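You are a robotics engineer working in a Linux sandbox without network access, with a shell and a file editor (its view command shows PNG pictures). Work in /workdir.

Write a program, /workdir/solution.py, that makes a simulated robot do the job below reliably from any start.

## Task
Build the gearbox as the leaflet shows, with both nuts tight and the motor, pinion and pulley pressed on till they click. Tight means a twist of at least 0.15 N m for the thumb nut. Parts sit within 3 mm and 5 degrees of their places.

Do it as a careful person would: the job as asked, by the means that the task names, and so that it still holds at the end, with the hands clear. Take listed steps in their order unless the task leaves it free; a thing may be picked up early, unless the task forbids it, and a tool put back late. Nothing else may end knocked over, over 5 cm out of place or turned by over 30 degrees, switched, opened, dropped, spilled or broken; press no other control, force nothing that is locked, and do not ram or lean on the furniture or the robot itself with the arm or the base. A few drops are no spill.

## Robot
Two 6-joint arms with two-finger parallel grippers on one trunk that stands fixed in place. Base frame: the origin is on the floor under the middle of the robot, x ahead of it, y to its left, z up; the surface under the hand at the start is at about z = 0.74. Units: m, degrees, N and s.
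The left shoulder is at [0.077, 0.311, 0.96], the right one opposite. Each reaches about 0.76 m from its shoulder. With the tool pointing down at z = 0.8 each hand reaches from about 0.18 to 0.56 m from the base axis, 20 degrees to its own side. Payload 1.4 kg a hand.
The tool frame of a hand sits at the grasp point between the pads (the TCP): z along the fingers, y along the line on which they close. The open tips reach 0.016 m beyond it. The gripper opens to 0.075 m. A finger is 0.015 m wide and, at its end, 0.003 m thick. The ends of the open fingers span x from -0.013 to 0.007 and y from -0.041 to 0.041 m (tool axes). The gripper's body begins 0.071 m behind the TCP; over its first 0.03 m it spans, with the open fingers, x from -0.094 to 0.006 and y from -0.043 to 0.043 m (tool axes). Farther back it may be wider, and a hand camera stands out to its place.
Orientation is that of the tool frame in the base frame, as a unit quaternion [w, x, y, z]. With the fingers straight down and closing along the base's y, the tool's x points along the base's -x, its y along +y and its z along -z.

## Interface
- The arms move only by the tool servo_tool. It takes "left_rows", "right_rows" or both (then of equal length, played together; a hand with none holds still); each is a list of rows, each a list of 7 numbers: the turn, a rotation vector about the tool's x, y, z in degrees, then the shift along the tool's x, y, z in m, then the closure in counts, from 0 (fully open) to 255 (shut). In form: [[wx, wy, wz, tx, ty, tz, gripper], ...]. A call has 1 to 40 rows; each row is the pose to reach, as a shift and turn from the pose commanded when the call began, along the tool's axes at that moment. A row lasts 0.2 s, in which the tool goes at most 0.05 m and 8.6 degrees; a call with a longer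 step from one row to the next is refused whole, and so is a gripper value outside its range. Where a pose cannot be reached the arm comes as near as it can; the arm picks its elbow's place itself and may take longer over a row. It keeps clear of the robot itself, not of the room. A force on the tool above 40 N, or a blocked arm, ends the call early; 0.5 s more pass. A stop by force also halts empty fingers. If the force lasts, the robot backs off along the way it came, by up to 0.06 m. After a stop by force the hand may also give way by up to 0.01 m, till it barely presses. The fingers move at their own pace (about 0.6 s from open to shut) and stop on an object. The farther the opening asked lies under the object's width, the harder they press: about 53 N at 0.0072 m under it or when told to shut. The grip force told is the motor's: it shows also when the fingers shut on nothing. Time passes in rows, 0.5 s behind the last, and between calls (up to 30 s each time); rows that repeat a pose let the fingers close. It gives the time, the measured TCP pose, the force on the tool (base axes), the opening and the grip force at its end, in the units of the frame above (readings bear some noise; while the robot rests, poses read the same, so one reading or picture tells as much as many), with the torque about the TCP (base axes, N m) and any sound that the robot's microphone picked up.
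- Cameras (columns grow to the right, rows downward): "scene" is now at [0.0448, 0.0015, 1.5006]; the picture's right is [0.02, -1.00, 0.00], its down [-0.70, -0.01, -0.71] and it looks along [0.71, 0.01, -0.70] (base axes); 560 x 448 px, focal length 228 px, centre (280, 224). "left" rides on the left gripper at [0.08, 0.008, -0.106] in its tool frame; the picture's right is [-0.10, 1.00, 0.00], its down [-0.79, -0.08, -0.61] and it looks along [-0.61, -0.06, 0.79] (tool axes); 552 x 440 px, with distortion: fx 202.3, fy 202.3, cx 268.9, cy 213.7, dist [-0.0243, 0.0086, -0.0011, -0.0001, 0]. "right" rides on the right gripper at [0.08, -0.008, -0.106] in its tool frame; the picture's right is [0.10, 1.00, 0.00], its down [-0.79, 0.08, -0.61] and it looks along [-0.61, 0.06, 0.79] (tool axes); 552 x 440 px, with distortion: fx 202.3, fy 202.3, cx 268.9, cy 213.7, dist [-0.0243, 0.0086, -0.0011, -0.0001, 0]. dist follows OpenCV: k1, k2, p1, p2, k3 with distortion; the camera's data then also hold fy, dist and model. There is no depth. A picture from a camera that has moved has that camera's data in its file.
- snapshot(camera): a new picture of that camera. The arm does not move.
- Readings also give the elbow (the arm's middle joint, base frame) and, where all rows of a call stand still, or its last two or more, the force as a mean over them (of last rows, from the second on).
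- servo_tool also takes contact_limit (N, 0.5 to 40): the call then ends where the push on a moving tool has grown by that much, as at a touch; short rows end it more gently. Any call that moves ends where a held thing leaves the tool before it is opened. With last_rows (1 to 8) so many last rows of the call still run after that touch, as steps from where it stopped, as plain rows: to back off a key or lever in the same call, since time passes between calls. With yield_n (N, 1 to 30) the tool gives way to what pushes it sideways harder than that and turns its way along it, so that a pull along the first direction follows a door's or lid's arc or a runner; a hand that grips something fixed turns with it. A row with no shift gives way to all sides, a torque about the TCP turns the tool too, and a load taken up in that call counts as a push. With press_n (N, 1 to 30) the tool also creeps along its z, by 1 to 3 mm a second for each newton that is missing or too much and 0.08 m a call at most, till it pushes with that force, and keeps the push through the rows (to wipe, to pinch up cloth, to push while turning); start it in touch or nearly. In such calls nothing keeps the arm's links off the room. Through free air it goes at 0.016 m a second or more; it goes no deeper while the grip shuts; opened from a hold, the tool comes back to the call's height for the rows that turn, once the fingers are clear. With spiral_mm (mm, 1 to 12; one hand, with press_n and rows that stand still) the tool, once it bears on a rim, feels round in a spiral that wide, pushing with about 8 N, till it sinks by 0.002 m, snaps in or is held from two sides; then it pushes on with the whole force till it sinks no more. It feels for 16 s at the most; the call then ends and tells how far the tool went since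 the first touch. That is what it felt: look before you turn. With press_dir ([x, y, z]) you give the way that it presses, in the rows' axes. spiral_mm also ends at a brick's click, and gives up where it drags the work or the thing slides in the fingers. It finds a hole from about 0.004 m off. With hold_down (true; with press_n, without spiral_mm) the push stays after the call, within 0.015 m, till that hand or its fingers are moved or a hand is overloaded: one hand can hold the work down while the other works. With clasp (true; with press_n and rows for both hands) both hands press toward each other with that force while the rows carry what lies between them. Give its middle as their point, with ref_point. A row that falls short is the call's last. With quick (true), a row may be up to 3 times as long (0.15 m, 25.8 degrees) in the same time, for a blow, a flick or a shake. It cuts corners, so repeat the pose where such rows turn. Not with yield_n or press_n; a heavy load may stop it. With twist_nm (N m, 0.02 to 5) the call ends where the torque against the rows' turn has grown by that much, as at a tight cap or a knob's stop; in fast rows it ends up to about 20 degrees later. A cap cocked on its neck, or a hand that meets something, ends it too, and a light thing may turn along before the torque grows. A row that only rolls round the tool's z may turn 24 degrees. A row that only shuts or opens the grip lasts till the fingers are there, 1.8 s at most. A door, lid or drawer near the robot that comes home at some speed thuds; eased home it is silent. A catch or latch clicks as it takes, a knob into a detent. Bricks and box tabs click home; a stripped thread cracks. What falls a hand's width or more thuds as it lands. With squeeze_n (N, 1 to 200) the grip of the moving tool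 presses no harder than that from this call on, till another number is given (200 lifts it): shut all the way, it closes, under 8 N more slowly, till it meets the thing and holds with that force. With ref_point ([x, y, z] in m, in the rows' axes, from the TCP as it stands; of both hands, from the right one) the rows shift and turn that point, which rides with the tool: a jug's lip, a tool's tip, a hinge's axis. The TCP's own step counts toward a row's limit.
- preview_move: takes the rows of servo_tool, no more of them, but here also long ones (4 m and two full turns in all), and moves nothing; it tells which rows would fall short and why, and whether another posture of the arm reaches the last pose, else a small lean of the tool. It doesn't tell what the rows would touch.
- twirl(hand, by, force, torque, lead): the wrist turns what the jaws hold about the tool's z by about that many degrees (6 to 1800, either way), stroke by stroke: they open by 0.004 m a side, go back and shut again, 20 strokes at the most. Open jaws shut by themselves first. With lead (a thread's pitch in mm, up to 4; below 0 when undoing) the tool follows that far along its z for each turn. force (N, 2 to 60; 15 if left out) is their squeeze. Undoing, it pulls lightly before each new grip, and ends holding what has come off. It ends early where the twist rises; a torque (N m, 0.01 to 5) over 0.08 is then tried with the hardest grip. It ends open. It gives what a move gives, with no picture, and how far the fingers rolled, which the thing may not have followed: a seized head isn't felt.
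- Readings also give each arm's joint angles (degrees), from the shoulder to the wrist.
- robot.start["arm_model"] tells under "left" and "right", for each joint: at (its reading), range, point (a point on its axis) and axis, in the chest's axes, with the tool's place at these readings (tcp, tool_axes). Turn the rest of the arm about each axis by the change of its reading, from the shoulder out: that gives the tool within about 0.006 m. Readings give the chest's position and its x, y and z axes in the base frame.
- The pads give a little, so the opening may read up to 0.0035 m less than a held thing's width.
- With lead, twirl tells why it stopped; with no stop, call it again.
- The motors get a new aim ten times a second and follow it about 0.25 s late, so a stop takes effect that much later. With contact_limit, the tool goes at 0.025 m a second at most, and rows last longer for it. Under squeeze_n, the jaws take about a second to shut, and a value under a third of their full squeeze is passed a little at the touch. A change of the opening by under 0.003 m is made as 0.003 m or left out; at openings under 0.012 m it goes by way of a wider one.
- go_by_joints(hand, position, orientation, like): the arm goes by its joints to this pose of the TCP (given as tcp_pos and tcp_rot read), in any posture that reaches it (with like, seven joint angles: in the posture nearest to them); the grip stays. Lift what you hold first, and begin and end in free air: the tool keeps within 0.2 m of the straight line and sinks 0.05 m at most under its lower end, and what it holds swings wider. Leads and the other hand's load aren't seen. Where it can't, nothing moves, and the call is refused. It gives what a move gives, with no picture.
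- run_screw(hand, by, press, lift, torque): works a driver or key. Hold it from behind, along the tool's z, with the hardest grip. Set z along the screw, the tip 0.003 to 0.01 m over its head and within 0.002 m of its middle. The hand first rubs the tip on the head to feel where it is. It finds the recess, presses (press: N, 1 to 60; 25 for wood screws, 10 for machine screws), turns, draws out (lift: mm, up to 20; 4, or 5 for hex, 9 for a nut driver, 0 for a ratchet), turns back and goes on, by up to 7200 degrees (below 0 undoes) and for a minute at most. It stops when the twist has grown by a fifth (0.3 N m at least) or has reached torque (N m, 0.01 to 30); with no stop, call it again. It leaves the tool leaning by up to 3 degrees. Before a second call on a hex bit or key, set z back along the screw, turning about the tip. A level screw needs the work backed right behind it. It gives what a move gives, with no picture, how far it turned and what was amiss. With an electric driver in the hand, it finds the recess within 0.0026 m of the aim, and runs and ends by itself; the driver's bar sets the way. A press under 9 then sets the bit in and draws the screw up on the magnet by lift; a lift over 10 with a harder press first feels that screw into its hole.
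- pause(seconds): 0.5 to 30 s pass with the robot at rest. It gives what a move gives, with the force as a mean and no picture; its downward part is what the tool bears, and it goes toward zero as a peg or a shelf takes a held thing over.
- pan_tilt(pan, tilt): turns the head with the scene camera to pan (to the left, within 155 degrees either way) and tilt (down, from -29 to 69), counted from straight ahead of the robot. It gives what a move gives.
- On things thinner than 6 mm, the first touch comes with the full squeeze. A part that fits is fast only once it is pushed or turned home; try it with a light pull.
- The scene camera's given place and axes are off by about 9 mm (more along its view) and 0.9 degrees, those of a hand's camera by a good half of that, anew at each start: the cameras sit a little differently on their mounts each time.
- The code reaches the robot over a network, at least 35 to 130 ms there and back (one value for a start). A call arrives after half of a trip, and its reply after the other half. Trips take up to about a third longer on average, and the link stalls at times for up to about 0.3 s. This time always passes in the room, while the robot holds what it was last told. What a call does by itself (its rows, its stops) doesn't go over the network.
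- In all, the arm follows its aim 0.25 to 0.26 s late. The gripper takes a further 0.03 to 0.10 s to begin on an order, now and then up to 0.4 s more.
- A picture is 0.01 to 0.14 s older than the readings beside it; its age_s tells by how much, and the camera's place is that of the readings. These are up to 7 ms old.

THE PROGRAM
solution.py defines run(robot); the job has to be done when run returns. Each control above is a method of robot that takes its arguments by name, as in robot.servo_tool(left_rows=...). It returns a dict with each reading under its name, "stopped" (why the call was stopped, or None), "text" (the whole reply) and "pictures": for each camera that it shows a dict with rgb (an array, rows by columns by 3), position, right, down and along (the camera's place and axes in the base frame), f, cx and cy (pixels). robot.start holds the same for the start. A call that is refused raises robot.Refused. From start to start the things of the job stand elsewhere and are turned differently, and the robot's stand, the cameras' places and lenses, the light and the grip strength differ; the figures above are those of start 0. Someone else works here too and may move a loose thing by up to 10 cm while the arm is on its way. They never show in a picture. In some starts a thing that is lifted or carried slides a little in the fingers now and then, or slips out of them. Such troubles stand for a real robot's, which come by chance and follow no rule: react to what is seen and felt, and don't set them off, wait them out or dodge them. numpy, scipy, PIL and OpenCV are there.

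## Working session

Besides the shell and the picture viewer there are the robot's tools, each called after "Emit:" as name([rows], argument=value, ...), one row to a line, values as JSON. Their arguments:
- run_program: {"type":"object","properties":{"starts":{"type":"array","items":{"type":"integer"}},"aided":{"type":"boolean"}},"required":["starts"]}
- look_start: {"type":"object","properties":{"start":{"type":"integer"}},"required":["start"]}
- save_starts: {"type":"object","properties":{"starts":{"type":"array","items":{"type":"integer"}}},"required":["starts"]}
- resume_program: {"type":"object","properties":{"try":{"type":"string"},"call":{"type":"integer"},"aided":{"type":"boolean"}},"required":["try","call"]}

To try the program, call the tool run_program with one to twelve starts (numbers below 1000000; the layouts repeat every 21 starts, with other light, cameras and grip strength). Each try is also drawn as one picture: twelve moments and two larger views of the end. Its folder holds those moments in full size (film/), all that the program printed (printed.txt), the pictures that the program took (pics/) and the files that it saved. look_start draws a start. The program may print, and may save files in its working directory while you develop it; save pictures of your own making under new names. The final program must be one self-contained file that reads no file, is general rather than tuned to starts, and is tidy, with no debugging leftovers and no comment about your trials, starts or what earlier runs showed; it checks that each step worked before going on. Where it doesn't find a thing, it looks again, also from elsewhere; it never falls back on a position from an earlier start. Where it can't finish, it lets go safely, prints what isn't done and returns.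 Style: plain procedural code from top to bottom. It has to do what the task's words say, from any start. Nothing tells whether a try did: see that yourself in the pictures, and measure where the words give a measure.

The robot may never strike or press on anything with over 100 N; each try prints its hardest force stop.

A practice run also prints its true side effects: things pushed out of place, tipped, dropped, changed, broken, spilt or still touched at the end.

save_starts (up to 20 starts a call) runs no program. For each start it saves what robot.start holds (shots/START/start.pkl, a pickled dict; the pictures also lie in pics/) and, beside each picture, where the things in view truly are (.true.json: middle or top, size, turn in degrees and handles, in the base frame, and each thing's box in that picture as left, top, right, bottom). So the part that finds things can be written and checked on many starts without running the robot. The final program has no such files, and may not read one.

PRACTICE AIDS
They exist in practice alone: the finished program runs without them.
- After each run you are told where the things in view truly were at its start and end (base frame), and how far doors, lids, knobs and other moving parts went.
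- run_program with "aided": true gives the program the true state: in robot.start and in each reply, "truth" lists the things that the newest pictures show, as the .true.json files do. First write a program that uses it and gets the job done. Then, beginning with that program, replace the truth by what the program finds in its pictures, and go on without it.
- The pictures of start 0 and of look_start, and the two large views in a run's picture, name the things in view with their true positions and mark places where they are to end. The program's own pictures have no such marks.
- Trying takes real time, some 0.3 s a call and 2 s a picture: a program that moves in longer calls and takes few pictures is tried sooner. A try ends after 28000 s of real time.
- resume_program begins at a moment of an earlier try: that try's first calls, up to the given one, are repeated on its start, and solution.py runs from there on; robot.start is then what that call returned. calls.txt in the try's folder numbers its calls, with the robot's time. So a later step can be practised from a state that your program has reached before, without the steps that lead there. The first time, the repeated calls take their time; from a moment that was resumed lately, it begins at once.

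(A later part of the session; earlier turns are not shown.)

```bash
cd /workdir && wc -l src/* && ls runs | tail -15
```

```text
  249 src/a_shapes.py
  240 src/b_state.py
  330 src/c_vision.py
  174 src/d_motion.py
  175 src/e_search.py
  258 src/f_plan.py
  222 src/g_skills.py
  287 src/h_parts.py
  124 src/i_run.py
 2059 total
014_start24
014_start27
014_start31
015_start21
015_start23
015_start25
015_start26
015_start28
015_start29
015_start30
015_start32
015_start33
015_start34
015_start35
015_start48
```

```bash
cd /workdir && cat src/h_parts*
```

```text
# ---------------------------------------------------------------- handling parts

MOVED = spread((6, 6, 0), 0)
SLID = spread((4, 0.3, 4), (0.5, 10, 0.5))


def take_hold(hand, name):
    """Tells the filter that the part now rides between the pads."""
    arms[hand]["held gap"], place = arms[hand]["gap"], where(name)
    if name == "bridge" or tipped_over(name):
        attach(name, hand)
        doubt(name, spread((1, 2, 1), 2))
        return
    frames[name].update(parent=None, local=place @ yawed(heading_of(where(hand)) - heading_of(place)))
    attach(name, hand)
    local = frames[name]["local"]
    doubt(name, spread((0.4, 2, 0.4), (2, 1, 2)))
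    axis = unit(local[:3, 2] * (1, 0, 1))
    square = pose(local[:3, 3] * (1, 0, 1), turn(np.cross(local[:3, 2], axis)) @ local[:3, :3])
    constrain(name, hand, square, spread((np.inf, 0.15, np.inf), (0.4, np.inf, 0.4)))


def tool_over(hand, name, height):
    """The tool's pose that holds a part upright over its seat, with its foot at a height."""
    goal = lifted(seat_of(name), height - PARTS[name]["seat"])
    return goal @ yawed(0 if name == "bridge" else arms[hand]["put"]) @ inverse(frames[name]["local"])


def foot_height(name):
    """The height of the highest point of a part's underside."""
    corners = corners_of(name)
    return carried(where(name, "plate"), corners[corners[:, 2] == 0])[:, 2].max()


def on_its_pin(name):
    return np.hypot(*offset_of(name)[:2]) < 5 and foot_height(name) < PARTS[name]["entry"] - 2.5


def seated(name):
    return on_its_pin(name) and foot_height(name) < PARTS[name]["seat"] + 1.8


def go_and_watch(hand):
    """Sends a hand to its watching pose, if it is not there and the way is free."""
    goal = arms[hand]["watch"]
    arms[hand]["opening"] = 75
    note('   watch', None if goal is None else (goal[:3, 3], heading_of(goal)))
    if goal is not None and row_count(where(hand), goal, 25, 10) > 1 and route(hand, goal):
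        travel(hand, goal, False)
        look(hand)


def let_go(hand):
    arm = arms[hand]
    for name in load_of(hand):
        attach(name, None)
        doubt(name, spread((0.5, 0.5, 2), 1))
    set_opening(hand, arm["gap"] + 10)
    move(hand, drawn_back(where(hand), min(arm["above"] + 3, 35)), step=10)


def fetch(name, plan):
    """Takes hold of a part as planned, and returns the hand."""
    if plan is None:
        raise Failure(f"there is no way to take hold of the {name}")
    hand, grip, above, to_fit = plan["hand"], plan["grip"], plan["above"], "put" in plan
    note('=====', name, hand, 'tilt %.0f' % (180 - tipping_of(grip)), heading_of(grip), plan.get("put"), to_fit)
    arm = arms[hand]
    arm.update(plan)
    travel(hand, drawn_back(standing(name) @ grip, above))
    if to_fit:
        arms[OTHER[hand]]["watch"] = plan_watch(OTHER[hand], name)
        go_and_watch(OTHER[hand])
    for heights in ((above - 7, 0), ()):
        if confirm(name, MOVED, hand) < 0:
            lose(name)
            raise Failure(f"the {name} is not where it was")
        if heights:
            move(hand, *(drawn_back(standing(name) @ grip, height) for height in heights), step=10)
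    goal = standing(name) @ grip
    settle(hand, goal, drawn_back(goal, 6), 2, 1.4, 5)
    if where(hand)[2, 3] > goal[2, 3] + 1.2:
        lower(hand, where(hand)[2, 3] - goal[2, 3])
    note('pick', where(name)[:3, 3], 'off', where(hand)[:3, 3] - (standing(name) @ grip)[:3, 3])
    set_opening(hand, 0, squeeze_n=200)
    note('gap', arm["gap"], job["reply"][hand + "_finger_force"])
    PARTS[name].update(tried=True, fast=PARTS[name]["fast"] and seated(name))
    too_wide = arm["gap"] - PARTS[name]["width"] + 1.5
    if to_fit and name == "motor" and too_wide > 1.5:
        let_go(hand)
        if too_wide > 4:
            put_in_mind(name, standing(name) @ yawed(90))
        else:
            inspect(name)
        raise Failure("the motor was not caught by its flats")
    if arm["gap"] < 4 or (to_fit and abs(too_wide) > 3.5):
        lose(name)
        raise Failure(f"the fingers missed the {name}")
    take_hold(hand, name)
    return hand


def lift(hand, name):
    """Lifts a held part. Near its pin it may be fast, so there it is tried with a light pull first."""
    start = where(hand)
    if np.hypot(*offset_of(name)[:2]) < 12:
        move(hand, lifted(start, 11), step=5)
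        if where(hand)[2, 3] < start[2, 3] + 4:
            move(hand, start, step=5)
            let_go(hand)
            inspect(name)
            raise Failure(f"the {name} is fast on its pin")
    move(hand, lifted(start, 22), step=10)


def put_down(hand, name):
    """Sets a held part down on a free spot, turned as far upright as the wrist allows."""
    goal = plan_put_down(hand, name)
    lift(hand, name)
    note('put down', goal[:3, 3], heading_of(goal), 'tilt %.0f' % (180 - tipping_of(goal)), tipping_of(goal @ frames[name]["local"]))
    travel(hand, lifted(goal, 16))
    look(hand)
    settle(hand, lifted(goal, 3), lifted(goal, 9), 3, 1.5, 3)
    lower(hand, where(hand)[2, 3] - goal[2, 3] + 0.5)
    arms[hand]["above"] = 35
    let_go(hand)
    inspect(name)


def check_hold(hand, name):
    """Sees with both cameras where the part sits in the fingers."""
    doubt(name, SLID / 10)
    confirm(name, SLID, hand, OTHER[hand])
    note_held(hand, name, [agreement([v], name) for v in job["views"][-2:]])


def bear_down(hand, name, height, newtons):
    """The aim that presses a part down when its foot is at a height."""
    angles = angles_for(hand, tool_over(hand, name, height))[0]
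    return angles + arms[hand]["drag"].mean(0) + strain(hand, angles, seat_of(name)[:3, 3], newtons)


def wiggle(hand, name, radius, degrees):
    """Presses a part lightly on what it rests on and moves it round in small circles."""
    arm, tool, foot = arms[hand], where(hand), where(name)[:3, 3]
    middle = bear_down(hand, name, foot[2] - 1, 3.5)
    aims = []
    for angle in np.arange(12) * np.pi / 3:
        shifted = pose(foot + radius * np.array([np.cos(angle), np.sin(angle), 0]))
        moved = shifted @ yawed(degrees * np.sin(1.5 * angle)) @ pose(-foot) @ tool
        aims.append(middle + angles_for(hand, moved)[0] - arm["angles"])
    play(hand, aims + [middle])
    note_status('wiggle', hand, name)


def enter(hand, name):
    """Carries a part to its pin and threads it on."""
    entry = PARTS[name]["entry"]
    lift(hand, name)
    if name == "bridge":
        confirm(name, SLID, hand)
    for _ in range(3):
        travel(hand, tool_over(hand, name, entry + 7))
        go_and_watch(OTHER[hand])
        check_hold(hand, name)
        settle(hand, tool_over(hand, name, entry + 4), tool_over(hand, name, entry + 10), 0.9, 2, 3)
        lower(hand, where(name)[2, 3] - entry + 4)
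        note_status('down', hand, name)
        for radius in (1.5, 2, 2.7):
            if on_its_pin(name):
                return
            if radius > 1.5:
                check_hold(hand, name)
            wiggle(hand, name, radius, radius / 2 * (name in ("motor", "bridge")))
        if on_its_pin(name):
            return
    raise Failure(f"the {name} does not go on")


def press(hand, name):
    """Presses a part harder and harder till it clicks. The arm keeps up the last forces only briefly."""
    height = PARTS[name]["seat"]
    park(OTHER[hand])
    for newtons in (9, 14, 19, 24, 31, 38):
        aims = [bear_down(hand, name, height, force) for force in (min(newtons, 22), newtons, newtons)]
        play(hand, aims if newtons > 25 else aims[1:], quick=newtons > 25)
        note_status('press %d' % newtons, hand, name)
        if PARTS[name]["fast"]:
            return
        if np.linalg.norm(offset_of(name)) > 6 + newtons / 3:
            play(hand, [bear_down(hand, name, PARTS[name]["entry"] + 10, 0)])
            raise Failure(f"the {name} gives way sideways")


def seat(hand, name):
    """Slides a part down its pin, and presses it home if it has to click."""
    part = PARTS[name]
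    heights = np.linspace(where(name)[2, 3], part["seat"], int(abs(offset_of(name)[2]) / 4) + 2)[1:]
    path = [angles_for(hand, tool_over(hand, name, height))[0] for height in heights]
    play(hand, led(hand, path, 2) + [bear_down(hand, name, part["seat"], 3)])
    note_status('seat', hand, name)
    for degrees in (4, 8, 0):
        if name in PRESSED and not part["fast"] and offset_of(name)[2] < 4:
            press(hand, name)
        play(hand, [bear_down(hand, name, part["seat"], 0.8)] * 2)
        go_and_watch(OTHER[hand])
        check_hold(hand, name)
        if (part["fast"] if name in PRESSED else seated(name)) or not degrees:
            return
        wiggle(hand, name, 1, degrees if name.endswith("gear") else 0.5)


def swing(hand, name, tool, heading, newtons=0, **options):
    """Turns a tool pose about a nut's axis to a heading, pressing down along the axis.

    Returns whether the fingers slipped round the nut."""
    axis, path = seat_of(name)[:3, 3], [arms[hand]["angles"]]
    degrees = heading - heading_of(tool)
    for angle in np.linspace(0, degrees, int(abs(degrees) / 7.5) + 2)[1:]:
        path.append(angles_for(hand, pose(axis) @ yawed(angle) @ pose(-axis) @ tool, path[-1])[0])
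    forces = newtons * np.minimum(np.arange(len(path) - 1)[::-1] / 3, 1)
    aims = [aim + strain(hand, angles, axis, force)
            for aim, angles, force in zip(led(hand, path[1:]), path[1:], forces)]
    if not play(hand, aims, **options) and not slipped():
        raise Failure(f"the {hand} arm was stopped at the {name}")
    return slipped()


def tighten(hand, name, degrees):
    """Turns a nut on in small steps under a hard grip. Returns whether the wrist felt it go tight.

    The joints' friction shows in the twist, so it has to be well above what the nut needs."""
    set_opening(hand, 0, squeeze_n=200)
    arm, tool, axis = arms[hand], where(hand), seat_of(name)[:3, 3]
    lead, angles, twists = arm["aim"] - arm["angles"], arm["angles"], [0] * 10
    for angle in range(4, degrees + 1, 4):
        before, angles = angles, angles_for(hand, pose(axis) @ yawed(-angle) @ pose(-axis) @ tool, angles)[0]
        lead = np.clip(lead + 6 * (angles - before), *arm["drag"])
        if not play(hand, [angles + lead]) and not slipped():
            raise Failure(f"the {hand} arm was stopped at the {name}")
        note_status('tighten %d head %.1f' % (angle, heading_of(where(hand))), hand, name)
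        twists.append(job["reply"][hand + "_moment"][2])
        if np.mean(twists[-3:]) > 0.45 or np.mean(twists[-10:]) > 0.32:
            return True
    return False


def catch_thread(hand, name, start, end):
    """Turns a nut back under a light push, so that it drops into the thread, and then on."""
    swing(hand, name, where(hand), start, 2.5, squeeze_n=14)
    swing(hand, name, where(hand), end, 3.5)
    confirm(name, SLID / 4, hand)
    note_status('first turn %d %d' % (start, end), hand, name)
    if foot_height(name) > PARTS[name]["entry"] - 2 or np.hypot(*offset_of(name)[:2]) > 8:
        raise Failure(f"the {name} has not caught the thread")


def screw_on(hand, name):
    """Runs a nut down stroke by stroke under a light grip, which slips once it is down."""
    part, tilt, stuck = PARTS[name], arms[hand]["tilt"], False
    park(OTHER[hand])
    start, end = sweep_of(hand, name, tilt)
    if offset_of(name)[2] > 3:
        catch_thread(hand, name, start, end)
    height = where(name, "plate")[2, 3]
    set_frame(name, "plate", pose((0, part["y"], height)), spread((0.3, 0.3, 1), 0.5))
    for stroke in range(30):
        set_opening(hand, 42)
        if confirm(name, spread((0.5, 0.5, 2), 0), hand) < 0 and not stroke:
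            lose(name)
            raise Failure(f"the {name} has come off")
        note('     open', stroke, offset_of(name), truth(name))
        swing(hand, name, standing(name) @ grip_pose(name, heading_of(where(hand)), tilt), start)
        if stuck or offset_of(name)[2] < 0.3 or stroke * (start - end) > 8 * 360:
            part["fast"], stuck = tighten(hand, name, start - end), False
            if part["fast"]:
                return
        else:
            set_opening(hand, 0, squeeze_n=14)
            stuck = swing(hand, name, where(hand), end, 3.5 if stroke < 3 else 0)
            note_status('turned', hand, name)
        sunk = np.clip(offset_of(name)[2], 0, PITCH * (start - end) / 360)
        frames[name]["local"] = lifted(frames[name]["local"], -sunk)
        doubt(name, spread((0, 0, 0.3), 0))
    raise Failure(f"the {name} does not get tight")
```

```bash
cd /workdir && cat src/d_motion* src/g_skills*
```

```text
# ---------------------------------------------------------------- moving

class Failure(Exception):
    """A step that did not work out."""


job = {}
DRAG = np.radians([0.3, 0.8, 0.7, 0.5, 0.35, 0.25])
FASTEST = np.radians([7, 7, 8, 12, 12, 12])
STIFFNESS = np.array([80, 80, 80, 10, 10, 10])


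def call(name, **arguments):
    try:
        reply = getattr(job["robot"], name)(**arguments)
    except job["robot"].Refused as refusal:
        raise Failure(f"{name} was refused ({refusal})") from refusal
    for hand in HANDS:
        read_arm(hand, reply)
    job["reply"] = reply
    for held in load_of("left") + load_of("right"):
        PARTS[held]["fast"] |= held in PRESSED and "snap" in str(reply.get("heard"))
    return reply


def slipped():
    return "left the tool" in str(job["reply"]["stopped"])


def take_picture(camera):
    return job["robot"].snapshot(camera=camera)["pictures"][camera]


def tool_at(place, heading, tilt, lean=0):
    """A tool pose: fingers down, tilted towards the heading and leant round it."""
    rotation = Rotation.from_euler("ZXY", (heading, lean, 180 - tilt), degrees=True)
    return pose(place, rotation.as_matrix())


def lifted(place, height):
    return pose(UP * height) @ place


def drawn_back(tool, distance):
    """Like lifted, but in the plane of the pads."""
    return pose(distance * unit(UP - tool[2, 1] * tool[:3, 1])) @ tool


def angles_for(hand, goal, near=None):
    """The joint readings at which the tool truly stands at a bench pose, and the miss."""
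    near = arms[hand]["angles"] if near is None else near
    errors = joint_errors(hand)
    angles, miss = backward(hand, where(None, "base") @ goal, near + errors)
    return angles - errors, miss


def jump(hand, goal):
    """Goes by the joints to a pose in the base frame; the aim is known exactly after it."""
    arm = arms[hand]
    angles = backward(hand, goal, arm["angles"])[0]
    call("go_by_joints", hand=hand, position=(goal[:3, 3] / 1000).tolist(),
         orientation=np.roll(Rotation.from_matrix(goal[:3, :3]).as_quat(), 1).tolist(),
         like=np.degrees(np.insert(angles, 2, 0)).tolist())
    arm.update(aim=angles, adrift=False)


def between(start, end, share):
    rotation = turn(share * turn_vector(end @ inverse(start))) @ start[:3, :3]
    return pose(start[:3, 3] + share * (end[:3, 3] - start[:3, 3]), rotation)


def row_count(start, end, step, degrees):
    return max(np.linalg.norm(end[:3, 3] - start[:3, 3]) / step,
               np.degrees(np.linalg.norm(turn_vector(end @ inverse(start)))) / degrees)


def play(hand, aims, **options):
    """Sends joint aims as rows. Returns whether they all ran."""
    arm, stride = arms[hand], 3 if options.get("quick") else 1
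    poses = [forward(hand, arm["aim"])[0]]
    for aim in aims:
        start, end = poses[-1], forward(hand, aim)[0]
        count = int(row_count(start, end, 48, 8.3) / stride) + 1
        poses += [between(start, end, (i + 1) / count) for i in range(count)]
    closure = float(np.clip(255 * (1 - arm["opening"] / 75), 0, 255))
    for first in range(0, len(poses) - 1, 40):
        steps = [inverse(poses[first]) @ place for place in poses[first + 1:first + 41]]
        rows = [[*np.degrees(turn_vector(s)).tolist(), *(s[:3, 3] / 1000).tolist(), closure]
                for s in steps]
        reply = call("servo_tool", **{hand + "_rows": rows}, **options)
        ran = not reply["stopped"] and "out of reach" not in reply["text"]
        arm.update(aim=aims[-1] if ran else arm["angles"], adrift=arm["adrift"] or not ran)
        for name in load_of(hand):
            if arm["gap"] < 0.6 * arm["held gap"] or slipped():
                lose(name)
                raise Failure(f"the {name} has slipped out")
        if not ran:
            return False
    return True


def led(hand, path, gain=6):
    """Aims that lead a joint path by the friction's dead band, in each joint's direction."""
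    arm, aims = arms[hand], []
    lead = arm["aim"] - arm["angles"]
    for before, angles in zip([arm["angles"]] + path, path):
        lead = np.clip(lead + gain * (angles - before), *arm["drag"])
        aims.append(angles + lead)
    return aims


def learn_drag(hand, before, planned):
    """Joints that have just moved show where their dead band ends."""
    arm = arms[hand]
    lead, moved = arm["aim"] - arm["angles"], arm["angles"] - before
    for side, sign in enumerate((-1, 1)):
        edge = arm["drag"][side]
        slid = (sign * moved > np.radians(0.15)) & (np.abs(planned - edge) < 0.1 * DRAG)
        edge += 0.4 * np.clip(lead - edge, -DRAG, DRAG) * (slid | (sign * (lead - edge) > 0))
    middle, half = arm["drag"].mean(0), np.diff(arm["drag"], axis=0)[0] / 2
    half = np.clip(half, 0.6 * DRAG, 1.8 * DRAG)
    arm["drag"] = np.array([middle - half, middle + half])


def strain(hand, angles, point, newtons):
    """The lead that makes the soft joints press down at a bench point.

    A hard push is slanted along the fingers, which spares the weak wrist."""
    base = where(None, "base")
    tool, twists = forward(hand, angles + joint_errors(hand))
    for slant in np.linspace(0, 0.36, 7):
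        force = newtons / 1000 * (slant * unit(tool[:3, 2] * (1, 1, 0)) - base[:3, 2])
        lead = np.r_[force, np.cross(carried(base, point), force)] @ twists / STIFFNESS
        if np.abs(lead[3:]).max() < np.radians(8.5):
            break
    return lead


def within_limits(hand, angles):
    low, high = arms[hand]["limits"].T
    return np.clip(angles, low + 0.04, high - 0.04)


def joint_path(hand, waypoints, step):
    """Joint readings along straight stretches through bench poses, easing in and out."""
    path, start = [arms[hand]["angles"]] * 4, where(hand)
    for goal in waypoints:
        count = int(row_count(start, goal, step, step / 4.5)) + 1
        for number in range(count):
            angles = angles_for(hand, between(start, goal, (number + 1) / count), path[-1])[0]
            pieces = int(np.abs((angles - path[-1]) / FASTEST).max()) + 1
            path += list(np.linspace(path[-1], angles, pieces + 1)[1:])
        start = goal
    path = within_limits(hand, path + path[-1:] * 4)
    return [np.average(path[i:i + 5], 0, (1, 2, 3, 2, 1)) for i in range(len(path) - 4)]


def move(hand, *waypoints, step=30):
    """Moves through free air."""
    arm = arms[hand]
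    path = joint_path(hand, waypoints, step)
    aims = led(hand, path)
    before = ([arm["angles"]] + path)[max(0, len(path) - 4)]
    if not play(hand, aims):
        raise Failure(f"the {hand} arm was stopped ({job['reply']['stopped']})")
    if not arm["adrift"]:
        learn_drag(hand, before, aims[-1] - path[-1])


def set_opening(hand, opening, **options):
    arms[hand]["opening"] = opening
    play(hand, [arms[hand]["aim"]] * 2, **options)


# ---------------------------------------------------------------- looking and travelling

def match(view, hand, degrees, draw):
    """Fits a hand's picture under some doubt of its joints, beginning at a drawn guess.

    Returns the share of the bench's edges that show, or 0 if the fit is not to be believed.
    A hand's first picture has to fit its fingers too, as it tells how the camera sits."""
    fingers = () if arms[hand]["aligned"] else ((hand, -1), (hand, 1))
    doubt(hand, np.repeat([0, np.radians(degrees)], 6))
    doubt(view["frame"], spread(3, 0.5) * degrees * bool(fingers))
    memory, (before, slopes) = remembered(), relative(hand, None)
    gain = belief["covariance"] @ slopes.T
    root = np.linalg.cholesky(slopes @ gain + np.diag(spread(0.3, 0.05) ** 2))
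    guess = gain @ np.linalg.solve(root.T, draw)
    if fingers or degrees > 0.1:
        nudge(guess)
        guess += coarse_step(view, fingers)
        recall(memory)
    fit(view, guess)
    surprise = np.linalg.norm(np.linalg.solve(root, difference(where(hand), before)))
    believed = surprise < 4.5 and all(agreement([view], name)[0] > 0.5 for name in fingers)
    note_fit(hand, degrees, agreement([view], "board", "plate")[0], surprise, [agreement([view], name)[0] for name in fingers])
    return believed * agreement([view], "board", "plate")[0]


def look(hand):
    """Takes a picture with a hand's camera and corrects the filter by it.

    A picture that fits badly, as when the arm still sways, is taken again and fitted in more ways."""
    draws = np.r_[np.zeros((2, 6)), np.random.default_rng(0).normal(size=(6, 6))]
    for least, doubts in ((0.62, [0.02]), (0.45, [0.02] + [0.5] * 5), (0.45, [1] * 8)):
        view, memory = make_view(hand, take_picture(hand)), remembered()
        best = 0, memory, {}
        for degrees, draw in zip(doubts, draws):
            share = match(view, hand, degrees, draw) if best[0] < 0.62 else 0
            if share > max(least, best[0] + 0.06):
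                best = share, remembered(), dict(view)
            recall(memory)
        recall(best[1])
        view.update(best[2], sound=best[0] > 0)
        if view["sound"]:
            arms[hand]["aligned"] = True
            break
        note('   look failed', hand, doubts[-1])
        call("pause", seconds=0.5)
    view["eye"] = where(view["frame"])
    view["hands"] = [(name, place, dict(shape, stuff=shape["stuff"].replace("finger", "hand")))
                     for name, place, shape in scenery() if name in ARM_FRAMES]
    note_misses(hand, view)
    return view


def sound_looks(*hands):
    return [view for view in map(look, hands) if view["sound"]]


def confirm(name, sigmas, *hands):
    """Looks whether a part is where it is thought to be, or off by about the sigmas.

    Gives 1 if the pictures bear out its place, -1 if they speak against it, else 0."""
    views = sound_looks(*hands)
    if not views:
        raise Failure("the pictures do not match the bench")
    share, count = agreement(views, name)
    if count < 10:
        return 0
    if share < 0.7:
        memory = remembered()
        nudge(likeliest_step(views, name, sigmas))
        doubt(name, sigmas / 4)
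        for view in views:
            fit(view)
        note('   refit', hands, name, '%.2f' % share, count, np.round(agreement(views, name), 2), frames[name]["local"][:3, 3] - memory[0][name]["local"][:3, 3])
        if agreement(views, name)[0] > max(0.55, share + 0.2):
            return 1
        recall(memory)
    return 1 if share > 0.42 else -1


def on_side(hand, x, y, z, heading, tilt):
    """A tool pose that is given for the left hand and mirrored for the right."""
    return tool_at((x, SIDE[hand] * y, z), SIDE[hand] * heading, tilt)


def crossing(hand, start, goal):
    """Poses from one to another: on a straight line if the joints allow it, else by the joints."""
    shares = np.linspace(0, 1, int(row_count(start, goal, 29, 6.5)) + 2)
    line = [between(start, goal, share) for share in shares]
    if all(ease(hand, tool) > -10 for tool in line):
        return line
    first, last = (within_limits(hand, posture(hand, tool)[0]) + joint_errors(hand) for tool in (start, goal))
    return [where("base") @ forward(hand, first + share * (last - first))[0] for share in shares]


def route(hand, goal):
    """Waypoints up, across as low as is safe, and down to a pose; if need be after a step aside."""
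    here, other_tool = where(hand), where(OTHER[hand])
    other, gap = solids_at(OTHER[hand], other_tool), arm_gap(hand, here, other_tool)
    around, room = obstacles() + other, min(ARM_ROOM, gap - 2)
    for aside, extra in product((0, 70) if gap > ARM_ROOM else (70, 0), range(0, 100, 12)):
        start = pose((0, SIDE[hand] * aside, 0)) @ here
        height = max(start[2, 3], goal[2, 3] + 8) + extra
        across = crossing(hand, lifted(start, height - start[2, 3]), lifted(goal, height - goal[2, 3]))
        across = [between(here, start, share) for share in (0.3, 0.6, 1) if aside] + across
        down = [between(across[-1], goal, share) for share in (0.5, 1)]
        if (all(clear_of(solids_at(hand, tool), around, 14) for tool in across)
                and all(clear_of(solids_at(hand, tool), other, 14) for tool in down)
                and all(arm_gap(hand, tool, other_tool) > room for tool in across + down)):
            return *across, goal
    return None


def regain_aim(hand):
    """After a stop the arm's aim is unknown; a short move by the joints sets it anew."""
    if arms[hand]["adrift"]:
        play(hand, led(hand, joint_path(hand, [lifted(where(hand), 12)], 10)))
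        with suppress(Failure):
            jump(hand, lifted(forward(hand, arms[hand]["angles"])[0], 15))


def travel(hand, goal, make_way=True):
    """Goes to a pose; the other hand, if it is empty, gets out of the way."""
    regain_aim(hand)
    waypoints = route(hand, goal)
    if waypoints is None and make_way and not load_of(OTHER[hand]):
        park(OTHER[hand])
        waypoints = route(hand, goal)
    if waypoints is None:
        raise Failure(f"the way of the {hand} hand is blocked")
    move(hand, *waypoints)


def park(hand):
    travel(hand, on_side(hand, -170, 330, 140, -25, 25), False)


def settle(hand, goal, above, across, upright, tries):
    """Comes down to a pose again and again, each time aiming off by the last miss.

    Friction repeats itself only when every joint arrives from the same side."""
    arm, point = arms[hand], frames[load_of(hand)[0]]["local"] if load_of(hand) else pose(TIP)
    angles = angles_for(hand, goal)[0]
    rise = angles_for(hand, above)[0] - angles
    away = rise + 2.2 * DRAG * np.sign(rise)
    edge = np.where(rise > 0, *arm["drag"])
    lead = arm["aim"] - arm["angles"]
    aim = angles + np.where(np.abs(lead - edge) < 0.6 * DRAG, lead, edge)
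    for attempt in range(tries):
        miss = difference(goal @ point, where(hand) @ point)
        note('   settle', miss[:3], np.degrees(miss[3:]))
        if np.hypot(*miss[:2]) < across and abs(miss[2]) < upright and np.linalg.norm(miss[3:]) < 0.04:
            return
        if attempt and np.linalg.norm(miss[:3]) > 18:
            raise Failure(f"the {hand} hand is held up")
        if not play(hand, [aim + share * away for share in (1, 1, 0.5, 0.2, 0)]):
            raise Failure(f"the {hand} arm was stopped ({job['reply']['stopped']})")
        aim = aim + (angles - arm["angles"]) * (1 if attempt < 1 else 0.7)


def lower(hand, depth):
    """Goes on down from a settled pose, with the joints' lead unchanged."""
    arm, start = arms[hand], where(hand)
    depths = np.linspace(0, depth, int(abs(depth) / 2) + 2)[1:]
    play(hand, [arm["aim"] + angles_for(hand, lifted(start, -d))[0] - arm["angles"] for d in depths])


# Poses from which the board is searched: x, y, z, heading and tilt.
LOOKOUTS = [(-130, 190, 130, -10, 22), (25, 170, 125, 25, 30), (-20, 170, 130, -55, 28),
            (-130, 90, 130, 15, 15), (60, 110, 125, -75, 35), (-60, 130, 150, 50, 20)]

# Large parts are sought first, so that a small one is not taken for a piece of a large one.
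SEARCH_ORDER = ("bridge", "red gear", "blue gear", "yellow gear", "pulley", "white gear",
                "first nut", "first sleeve", "second nut", "second sleeve", "motor", "pinion",
                "long spacer", "short spacer")


def inspect(name, earlier_views=()):
    """Looks from near by and from several sides at a part, to see just where and how it rests."""
    middle, views = middle_of(name, where(name)), []
    for bearing in (-70, 70, 0, -35, 35):
        target = middle - (0, bearing * (name == "bridge"), 0)
        peek = plan_peek(target, bearing) if len(views) < 3 else None
        if peek:
            arms[peek[0]]["opening"] = 75
            travel(*peek)
            views += sound_looks(peek[0])
    views += earlier_views
    if not views:
        return
    lose(name)
    spots, memory = ground(name), remembered()
    found = seek(views, name, spots[np.hypot(*(spots - middle).T[:2]) < 45], RESTS[name])
    choices = [(0.45, memory)]
    for score, place in found:
        turns = range(0, 180, 30) if name == "motor" and tipping_of(place) < 1 else [0]
        for degrees in turns if score > found[0][0] - 0.15 else ():
            share = try_place(views[:4], name, place @ yawed(degrees))
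            note('   try', name, '%.2f %.2f' % (score, share), 'tip %.0f yaw %.0f' % (tipping_of(where(name)), heading_of(where(name))), middle_of(name, where(name)), truth(name))
            choices.append((score + 0.6 * share, remembered()))
            recall(memory)
    recall(max(choices, key=lambda pair: pair[0])[1])
    note('inspect', name, len(views), known(name), middle_of(name, where(name)), 'tip %.0f yaw %.0f' % (tipping_of(where(name)), heading_of(where(name))), truth(name))


def survey(undisturbed=False):
    """Seeks the parts whose places are not known, from more places as long as one is missing."""
    views = []
    for number, lookout in enumerate(LOOKOUTS):
        for hand in HANDS:
            arms[hand]["opening"] = 75
            travel(hand, on_side(hand, *lookout))
            views += sound_looks(hand)
        for name in [name for name in SEARCH_ORDER if number and not known(name)]:
            score, place = seek(views, name, ground(name), (0,) if undisturbed else RESTS[name])[0]
            if score > (0.27 if undisturbed and number < 3 and name != "motor" else 0.15):
                put_in_mind(name, place)
                if not undisturbed:
                    inspect(name, views[::-1])
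        if all(map(known, PARTS)):
            return
```

```bash
cd /workdir && cat src/i_run* src/f_plan*
```

```text
# ---------------------------------------------------------------- the job

def set_up(robot):
    """Starts the filter, finds the board and the parts, and notes the pegs that they stand on."""
    job.update(robot=robot)
    frames["board"] = dict(parent=None, local=pose(), solids=board())
    for name in ("base", "earlier camera", *PARTS):
        set_frame(name, None, pose(), spread(0, 0))
    set_frame("plate", None, pose((-5, 2.5, 0)), spread((1, 1, 0), (0, 0, 0.4)), plate())
    for part in PARTS.values():
        part.update(tried=False, fast=False)
    for hand in HANDS:
        set_up_hand(hand, robot.start)
        arms[hand].update(opening=75, drag=np.array([-DRAG, DRAG]), aligned=False)
    for hand in HANDS:
        jump(hand, tool_at((330, SIDE[hand] * 400, 1000), 0, 25))
    find_board()
    for hand in HANDS:
        move(hand, on_side(hand, *LOOKOUTS[0]))


def add_pegs():
    """The parts are served on pegs, which stay behind."""
    for name in PARTS:
        if known(name) and name not in ("bridge", "motor"):
            x, y, z = where(name)[:3, 3]
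            frames["board"]["solids"].append(prism(circle(2.5, 8) + (x, y), z, min(z + 9, 14), "wood", ""))


def free_hands():
    """Leaves a held part on its pin, or else on a free spot."""
    for hand in HANDS:
        for name in load_of(hand):
            if not on_its_pin(name):
                put_down(hand, name)
        if arms[hand]["opening"] == 0:
            let_go(hand)


def done(name):
    return known(name) and seated(name) and (PARTS[name]["fast"] or name not in PRESSED + NUTS)


def fit_part(name):
    """One go at a part, from whatever state it is in."""
    free_hands()
    if not known(name):
        survey()
    if not known(name):
        raise Failure(f"the {name} is not to be seen")
    if done(name):
        return
    plan = None if tipped_over(name) else plan_grip(name)
    if plan is None:
        put_down(fetch(name, plan_rescue(name)), name)
        return
    hand = fetch(name, plan)
    if not on_its_pin(name):
        enter(hand, name)
    if name in NUTS:
        screw_on(hand, name)
    else:
        seat(hand, name)
    let_go(hand)
    seen = confirm(name, spread(2, 3), hand, OTHER[hand])
    note('LEFT', name, seen, offset_of(name), lean_of(name), 'fast', PARTS[name]["fast"], truth(name))
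    if seen < 0 and not PARTS[name]["fast"]:
        inspect(name)


def build(name):
    """Fits a part, starting over where a step fails. Returns whether it is done."""
    for _ in range(12):
        try:
            fit_part(name)
            if done(name):
                return True
        except (Failure, ValueError) as failure:
            print(f"At the {name}: {failure}.")
            note('FAILURE', failure, '' if isinstance(failure, Failure) else _tb.format_exc())
    return False


def sink_till_touch(hand):
    solids = solids_at(hand, where(hand))
    lowest = min(carried(place, shape["corners"])[:, 2].min() for _, place, shape in solids)
    play(hand, led(hand, joint_path(hand, [lifted(where(hand), -lowest)], 10)), contact_limit=6)


def finish():
    """Lets go of what is held, if need be right below the hand, and takes the hands away."""
    try:
        free_hands()
    except Failure as failure:
        print(f"At the end: {failure}.")
    for hand in HANDS:
        try:
            if arms[hand]["opening"] == 0:
                sink_till_touch(hand)
                let_go(hand)
            park(hand)
        except Failure as failure:
            print(f"At the end: {failure}.")


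def run(robot):
    try:
        set_up(robot)
    except Failure as failure:
        print(f"Nothing is built: {failure}.")
        return
    left_to_do = list(PARTS)
    try:
        survey(undisturbed=True)
        add_pegs()
        inspect("motor")
    except Failure as failure:
        print(f"At the survey: {failure}.")
    while left_to_do and build(left_to_do[0]):
        left_to_do.pop(0)
    finish()
    print("Not done: " + ", ".join(left_to_do) + "." if left_to_do else "The gearbox is built.")


# ---------------------------------------------------------------- planning

# The robot refuses to bring its arms much nearer to each other than this.
ARM_ROOM = 148


def hand_solids(hand, tool, opening):
    solids = [(hand, tool, shape) for shape in frames[hand]["solids"]]
    for side in (-1, 1):
        place = tool @ pose((0, side * opening / 2, 0))
        solids += [(hand, place, shape) for shape in frames[hand, side]["solids"]]
    return solids


def part_solids(name, place):
    return [(name, place, shape) for shape in SHAPES[name]]


def solids_at(hand, tool):
    """The hand and what it holds, with the tool at a pose."""
    solids = hand_solids(hand, tool, max(arms[hand]["gap"], arms[hand]["opening"]))
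    for name in load_of(hand):
        solids += part_solids(name, tool @ frames[name]["local"])
    return solids


def gap_between(place, shape, other_place, other):
    points = carried(inverse(other_place) @ place, shape["ribs"])
    return (points @ other["planes"][:, :3].T + other["planes"][:, 3]).max(1).min()


def clearance(moving, still, enough=10.0):
    """The least distance between two sets of solids, up to what is enough."""
    middles = np.array([carried(place, shape["middle"]) for _, place, shape in still])
    radii = np.array([shape["radius"] for _, _, shape in still])
    for _, place, shape in moving:
        apart = (carried(inverse(place), middles) @ shape["planes"][:, :3].T
                 + shape["planes"][:, 3]).max(1) - radii
        for i in np.flatnonzero(apart < enough):
            enough = min(enough, gap_between(place, shape, *still[i][1:]),
                         gap_between(*still[i][1:], place, shape))
    return enough


def clear_of(moving, still, distance):
    return clearance(moving, still, distance) >= distance


def above_board(solids):
    return [(name, place, shape) for name, place, shape in solids if shape["stuff"] not in ("board", "label")]


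def posture(hand, tool):
    return angles_for(hand, tool, np.radians([0, 30, 80, 35, 90, 0]))


def ease(hand, tool):
    """How many degrees the arm stays from its joints' ends and from full stretch at a pose."""
    angles, miss = posture(hand, tool)
    low, high = arms[hand]["limits"].T
    margins = np.degrees(np.minimum(angles - low, high - angles))
    return -90 if miss > 0.5 else min(margins[ELBOW] - 5, 4 * (margins.min() - 6))


def arm_gap(hand, tool, other_tool):
    """How near either forearm's middle line comes to the other arm's, with the tools at two poses."""
    forearms, wrists = [], []
    for side, place in ((hand, tool), (OTHER[hand], other_tool)):
        end, _, points = chain(side, posture(side, place)[0])
        forearms.append(np.linspace(points[ELBOW], points[3], 12))
        wrists.append(np.linspace([points[3], points[5]], [points[5], end[:3, 3]], 6).reshape(-1, 3))
    return min(cdist(forearms[0], np.r_[forearms[1], wrists[1]]).min(), cdist(wrists[0], forearms[1]).min())


def tool_with(point, place, heading, tilt, lean=0):
    """The tool's pose that has one of its points at a place."""
    return tool_at(place, heading, tilt, lean) @ pose(-point)


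def grip_pose(name, heading, tilt):
    """The tool's pose on an upright part, with the fingertips just short of its axis."""
    return tool_with(TIP, carried(yawed(heading), (-1.5, 0, PARTS[name]["low"])), heading, tilt)


def worth(hand, tool, opening, around):
    """How good a gripping pose is by its room and its reach."""
    reach = min(ease(hand, tool), ease(hand, lifted(tool, 40)))
    if reach <= 5:
        return -np.inf
    room = clearance(hand_solids(hand, tool, opening), around, 5)
    twist = abs(heading_of(tool) + SIDE[hand] * 25)
    return room + min(room, 2) + 3 * min(room, 0) + min(reach, 52) / 8 + min(reach, 35) / 10 - twist / 40


def sweep_of(hand, name, tilt):
    """The headings from which and to which a hand can turn a nut."""
    headings = [heading for heading in range(-90, 91, 5)
                if ease(hand, seat_of(name) @ grip_pose(name, heading, tilt)) > 25]
    return max(headings, default=0), min(headings, default=0)


def best_of(plans, least):
    value, plan = max(plans, key=lambda pair: pair[0])
    note('   plan value %.1f' % value)
    return plan if value > least else None


def plan_bridge_grip():
    """The bar is taken across its width, with the hand leaning no more than reach and room need."""
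    plans, around = [], above_board(obstacles("bridge"))
    for hand, lean, aside in product(HANDS, (0, 5, 10, 14, 17, 20, 23, 26, 30), (0, 25)):
        uneven = 11 * np.sin(np.radians(lean))
        low = max(PARTS["bridge"]["low"], 0.4 + uneven - where("bridge")[2, 3])
        grip = tool_with(TIP, (0, SIDE[hand] * aside, low), -90 * SIDE[hand], 45, lean * SIDE[hand])
        tools = standing("bridge") @ grip, seat_of("bridge") @ grip
        reach = min(ease(hand, tool) for tool in tools)
        room = min(clearance(hand_solids(hand, tool, 32), around, 2) for tool in tools)
        value = min(reach, 16) + min(reach, 35) / 10 - lean / 2 - aside / 10 + 5 * room
        plans.append((value if reach > 0 and low + uneven < 4.4 else -np.inf,
                      dict(hand=hand, grip=grip, set_down=grip, put=-90 * SIDE[hand], opening=32, above=40)))
    return best_of(plans, -20)


def plan_grip(name):
    """The hand, its grip on an upright part, and its heading at the seat.

    The motor is taken by its flats, which squares it up between the pads."""
    if name == "bridge":
        return plan_bridge_grip()
    here, there, width = standing(name), seat_of(name), PARTS[name]["width"]
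    around, plans = above_board(obstacles(name)), []
    for hand in HANDS:
        takes = puts = SIDE[hand] * np.arange(-100, 61, 10)
        if name == "motor":
            takes, puts = (0, 180), (-90, 90)
        for tilt in (26, 31, 36, 42, 48):
            at_start, take = max((worth(hand, here @ grip_pose(name, heading, tilt), width + 16, around),
                                  heading) for heading in takes)
            at_seat, put = max((worth(hand, there @ grip_pose(name, heading, tilt), width + 5, around),
                                heading) for heading in puts)
            value = at_start + at_seat - tilt / (3 if name in PRESSED else 5)
            if name in NUTS:
                value -= np.diff(sweep_of(hand, name, tilt))[0] / 15
            plans.append((value, dict(hand=hand, grip=grip_pose(name, take, tilt), put=put, tilt=tilt,
                                      set_down=grip_pose(name, put, tilt), opening=width + 16,
                                      above=height_of(name) - PARTS[name]["low"] + 15)))
    return best_of(plans, -12)


def plan_rescue(name):
    """A grip on a part that lies badly, from which the wrist can turn it as far upright as may be."""
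    place, around, others, plans = where(name), above_board(obstacles()), above_board(obstacles(name)), []
    corners, tipped = carried(place, corners_of(name)), tipping_of(place)
    gripped = min(SHAPES[name], key=lambda shape: abs(2 * shape["half"][1] - PARTS[name]["width"]))
    pad = carried(place, gripped["middle"])
    pad[2] = max(pad[2], corners[:, 2].min() + 9)
    bearing, lying = np.degrees(np.arctan2(place[1, 2], place[0, 2])), 20 < tipped < 160
    either_way = name in EITHER_WAY or not lying
    for away in range(0, 360, 90 if 45 < tipped < 135 else 15):
        closing = yawed(bearing + away)[:3, 1]
        extent = (carried(place, gripped["corners"]) - pad) @ closing
        askew, top_ahead = lying * abs(np.sin(np.radians(away))), abs(away - 180) > 90
        if askew > 0.9:
            extent = (corners - pad) @ closing
        opening = min(np.ptp(extent) + 15, 75)
        for tilt in (52, 42, 30, 15, 0, -20, -35):
            turns = (55 - tilt) * (top_ahead or either_way), (42 + tilt) * (not top_ahead or either_way)
            gain = min(max(turns), tipped) * (1 - askew) - 30 * askew
            tool = tool_with(PAD, pad + closing * (extent.max() + extent.min()) / 2, bearing + away, tilt)
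            for hand in HANDS:
                pinch = clearance(hand_solids(hand, tool, np.ptp(extent)), others, 0)
                value = worth(hand, tool, opening, around) + 3 * pinch + gain / 10 - abs(tilt - 25) / 40
                plans.append((value, dict(hand=hand, grip=inverse(standing(name)) @ tool, opening=opening,
                                          above=np.ptp(corners[:, 2]) + 15)))
    return best_of(plans, -20)


def ways_to_put(hand, name):
    """Tool poses in which a held part touches the ground, those that leave it most upright first."""
    tool, local, choices = where(hand), frames[name]["local"], []
    for degrees in range(-111, 112, 3):
        rotation = (yawed(-heading_of(tool)) @ tool)[:3, :3] @ turn((0, np.radians(degrees), 0))
        tipped = tipping_of(rotation @ local[:3, :3])
        tipped = min(tipped, 180 - tipped) if name in EITHER_WAY else tipped
        place = resting(name, rotation @ local[:3, :3]) @ inverse(local)
        stays = tipped < steady_angle(name) or min(abs(tipped - rest) for rest in RESTS[name]) < 5
        short = 1.2 - clearance(hand_solids(hand, place, 20), obstacles()[:1], 1.2)
        if (stays or name.endswith("gear")) and short < 2.5:
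            choices.append((max(tipped, 4) + abs(degrees) / 50 + 4 * short, lifted(place, short)))
    return [place for _, place in sorted(choices, key=lambda pair: pair[0])]


def plan_put_down(hand, name):
    """A tool pose that sets a held part down on a free spot before its seat.

    A part that cannot be stood up yet is laid with its top to the robot, for the next grip."""
    local, around = frames[name]["local"], above_board(obstacles())
    spots = [spot for spot in grid((0, 0, 0), 100, 240, 40) if spot[0] < -50 or abs(spot[1]) > 130]
    for place in ways_to_put(hand, name):
        choices = []
        for heading in SIDE[hand] * np.arange(-150, 91, 15):
            for spot in spots:
                tool = pose(spot) @ yawed(heading) @ place
                away = np.hypot(3 * (spot[0] + 100), spot[1] - 0.7 * PARTS[name]["y"])
                choices.append((away / 50 + 5 * (tool @ local)[0, 2] + abs(heading) / 90, tool))
        for _, tool in sorted(choices, key=lambda pair: pair[0]):
            if (ease(hand, tool) > 25 and ease(hand, lifted(tool, 50)) > 15
                    and clear_of(part_solids(name, tool @ local), around, 25)
                    and clear_of(hand_solids(hand, tool, 60), around, 8)):
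                return tool
    raise Failure(f"there is no room to put the {name} down")


def eye_at(hand, eye, heading, tilt):
    return tool_with(frames[hand + " camera"]["local"][:3, 3], eye, heading, tilt)


def plan_peek(target, bearing):
    """A hand and a pose from which its camera sees a point from near by."""
    around = obstacles()
    for rise in (70, 90, 115):
        eye = target + carried(yawed(bearing), (-rise, 0, rise))
        for hand in sorted(HANDS, key=lambda hand: -SIDE[hand] * eye[1]):
            for tilt in (30, 42):
                tool = eye_at(hand, eye, bearing, tilt)
                if ease(hand, tool) > 15 and clear_of(hand_solids(hand, tool, 75), around, 18):
                    return hand, tool
    return None


def plan_watch(hand, name):
    """A pose from which a hand's camera will see the other hand bring a part onto its pin."""
    part, worker, side = PARTS[name], OTHER[hand], -SIDE[hand]
    entry = lifted(seat_of(name), part["entry"] - part["seat"])
    target = carried(entry, (0, SIDE[hand] * PILLAR if name == "bridge" else 0, 0))
    around, working, others, choices = obstacles(), [], [], []
    for place in (seat_of(name), lifted(entry, 25)):
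        others.append(place @ arms[worker]["set_down"])
        working += hand_solids(worker, others[-1], part["width"] + 10) + part_solids(name, place)
    for bearing in range(10, 91, 10):
        apart = abs(side * bearing - arms[worker]["put"])
        for distance in (150, 180, 210, 250):
            for rise in (40, 70, 100):
                for aside in (-45, -32, -18, 0, 20):
                    cost = distance / 30 + abs(min(apart, 110) - 70) / 12 + rise / 40 + abs(aside + 25) / 40
                    choices.append((cost, bearing, distance, rise, aside))
    for _, bearing, distance, rise, aside in sorted(choices):
        eye = target + carried(yawed(side * bearing), (-distance, 0, rise))
        tool = eye_at(hand, eye, side * (bearing + aside), 42)
        solids = hand_solids(hand, tool, 75)
        sight = unit(target + [(0, 0, 0), (0, 0, 15), (12, 0, 5), (-12, 0, 5), (0, 12, 5), (0, -12, 5)] - eye)
        if (np.isinf(cast(eye, sight, solids)[0]).all() and clear_of(solids, working, 28)
                and clear_of(solids, around, 18) and ease(hand, tool) > 5
                and all(arm_gap(hand, tool, other) > ARM_ROOM + 10 for other in others)):
            return tool
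    return None
```

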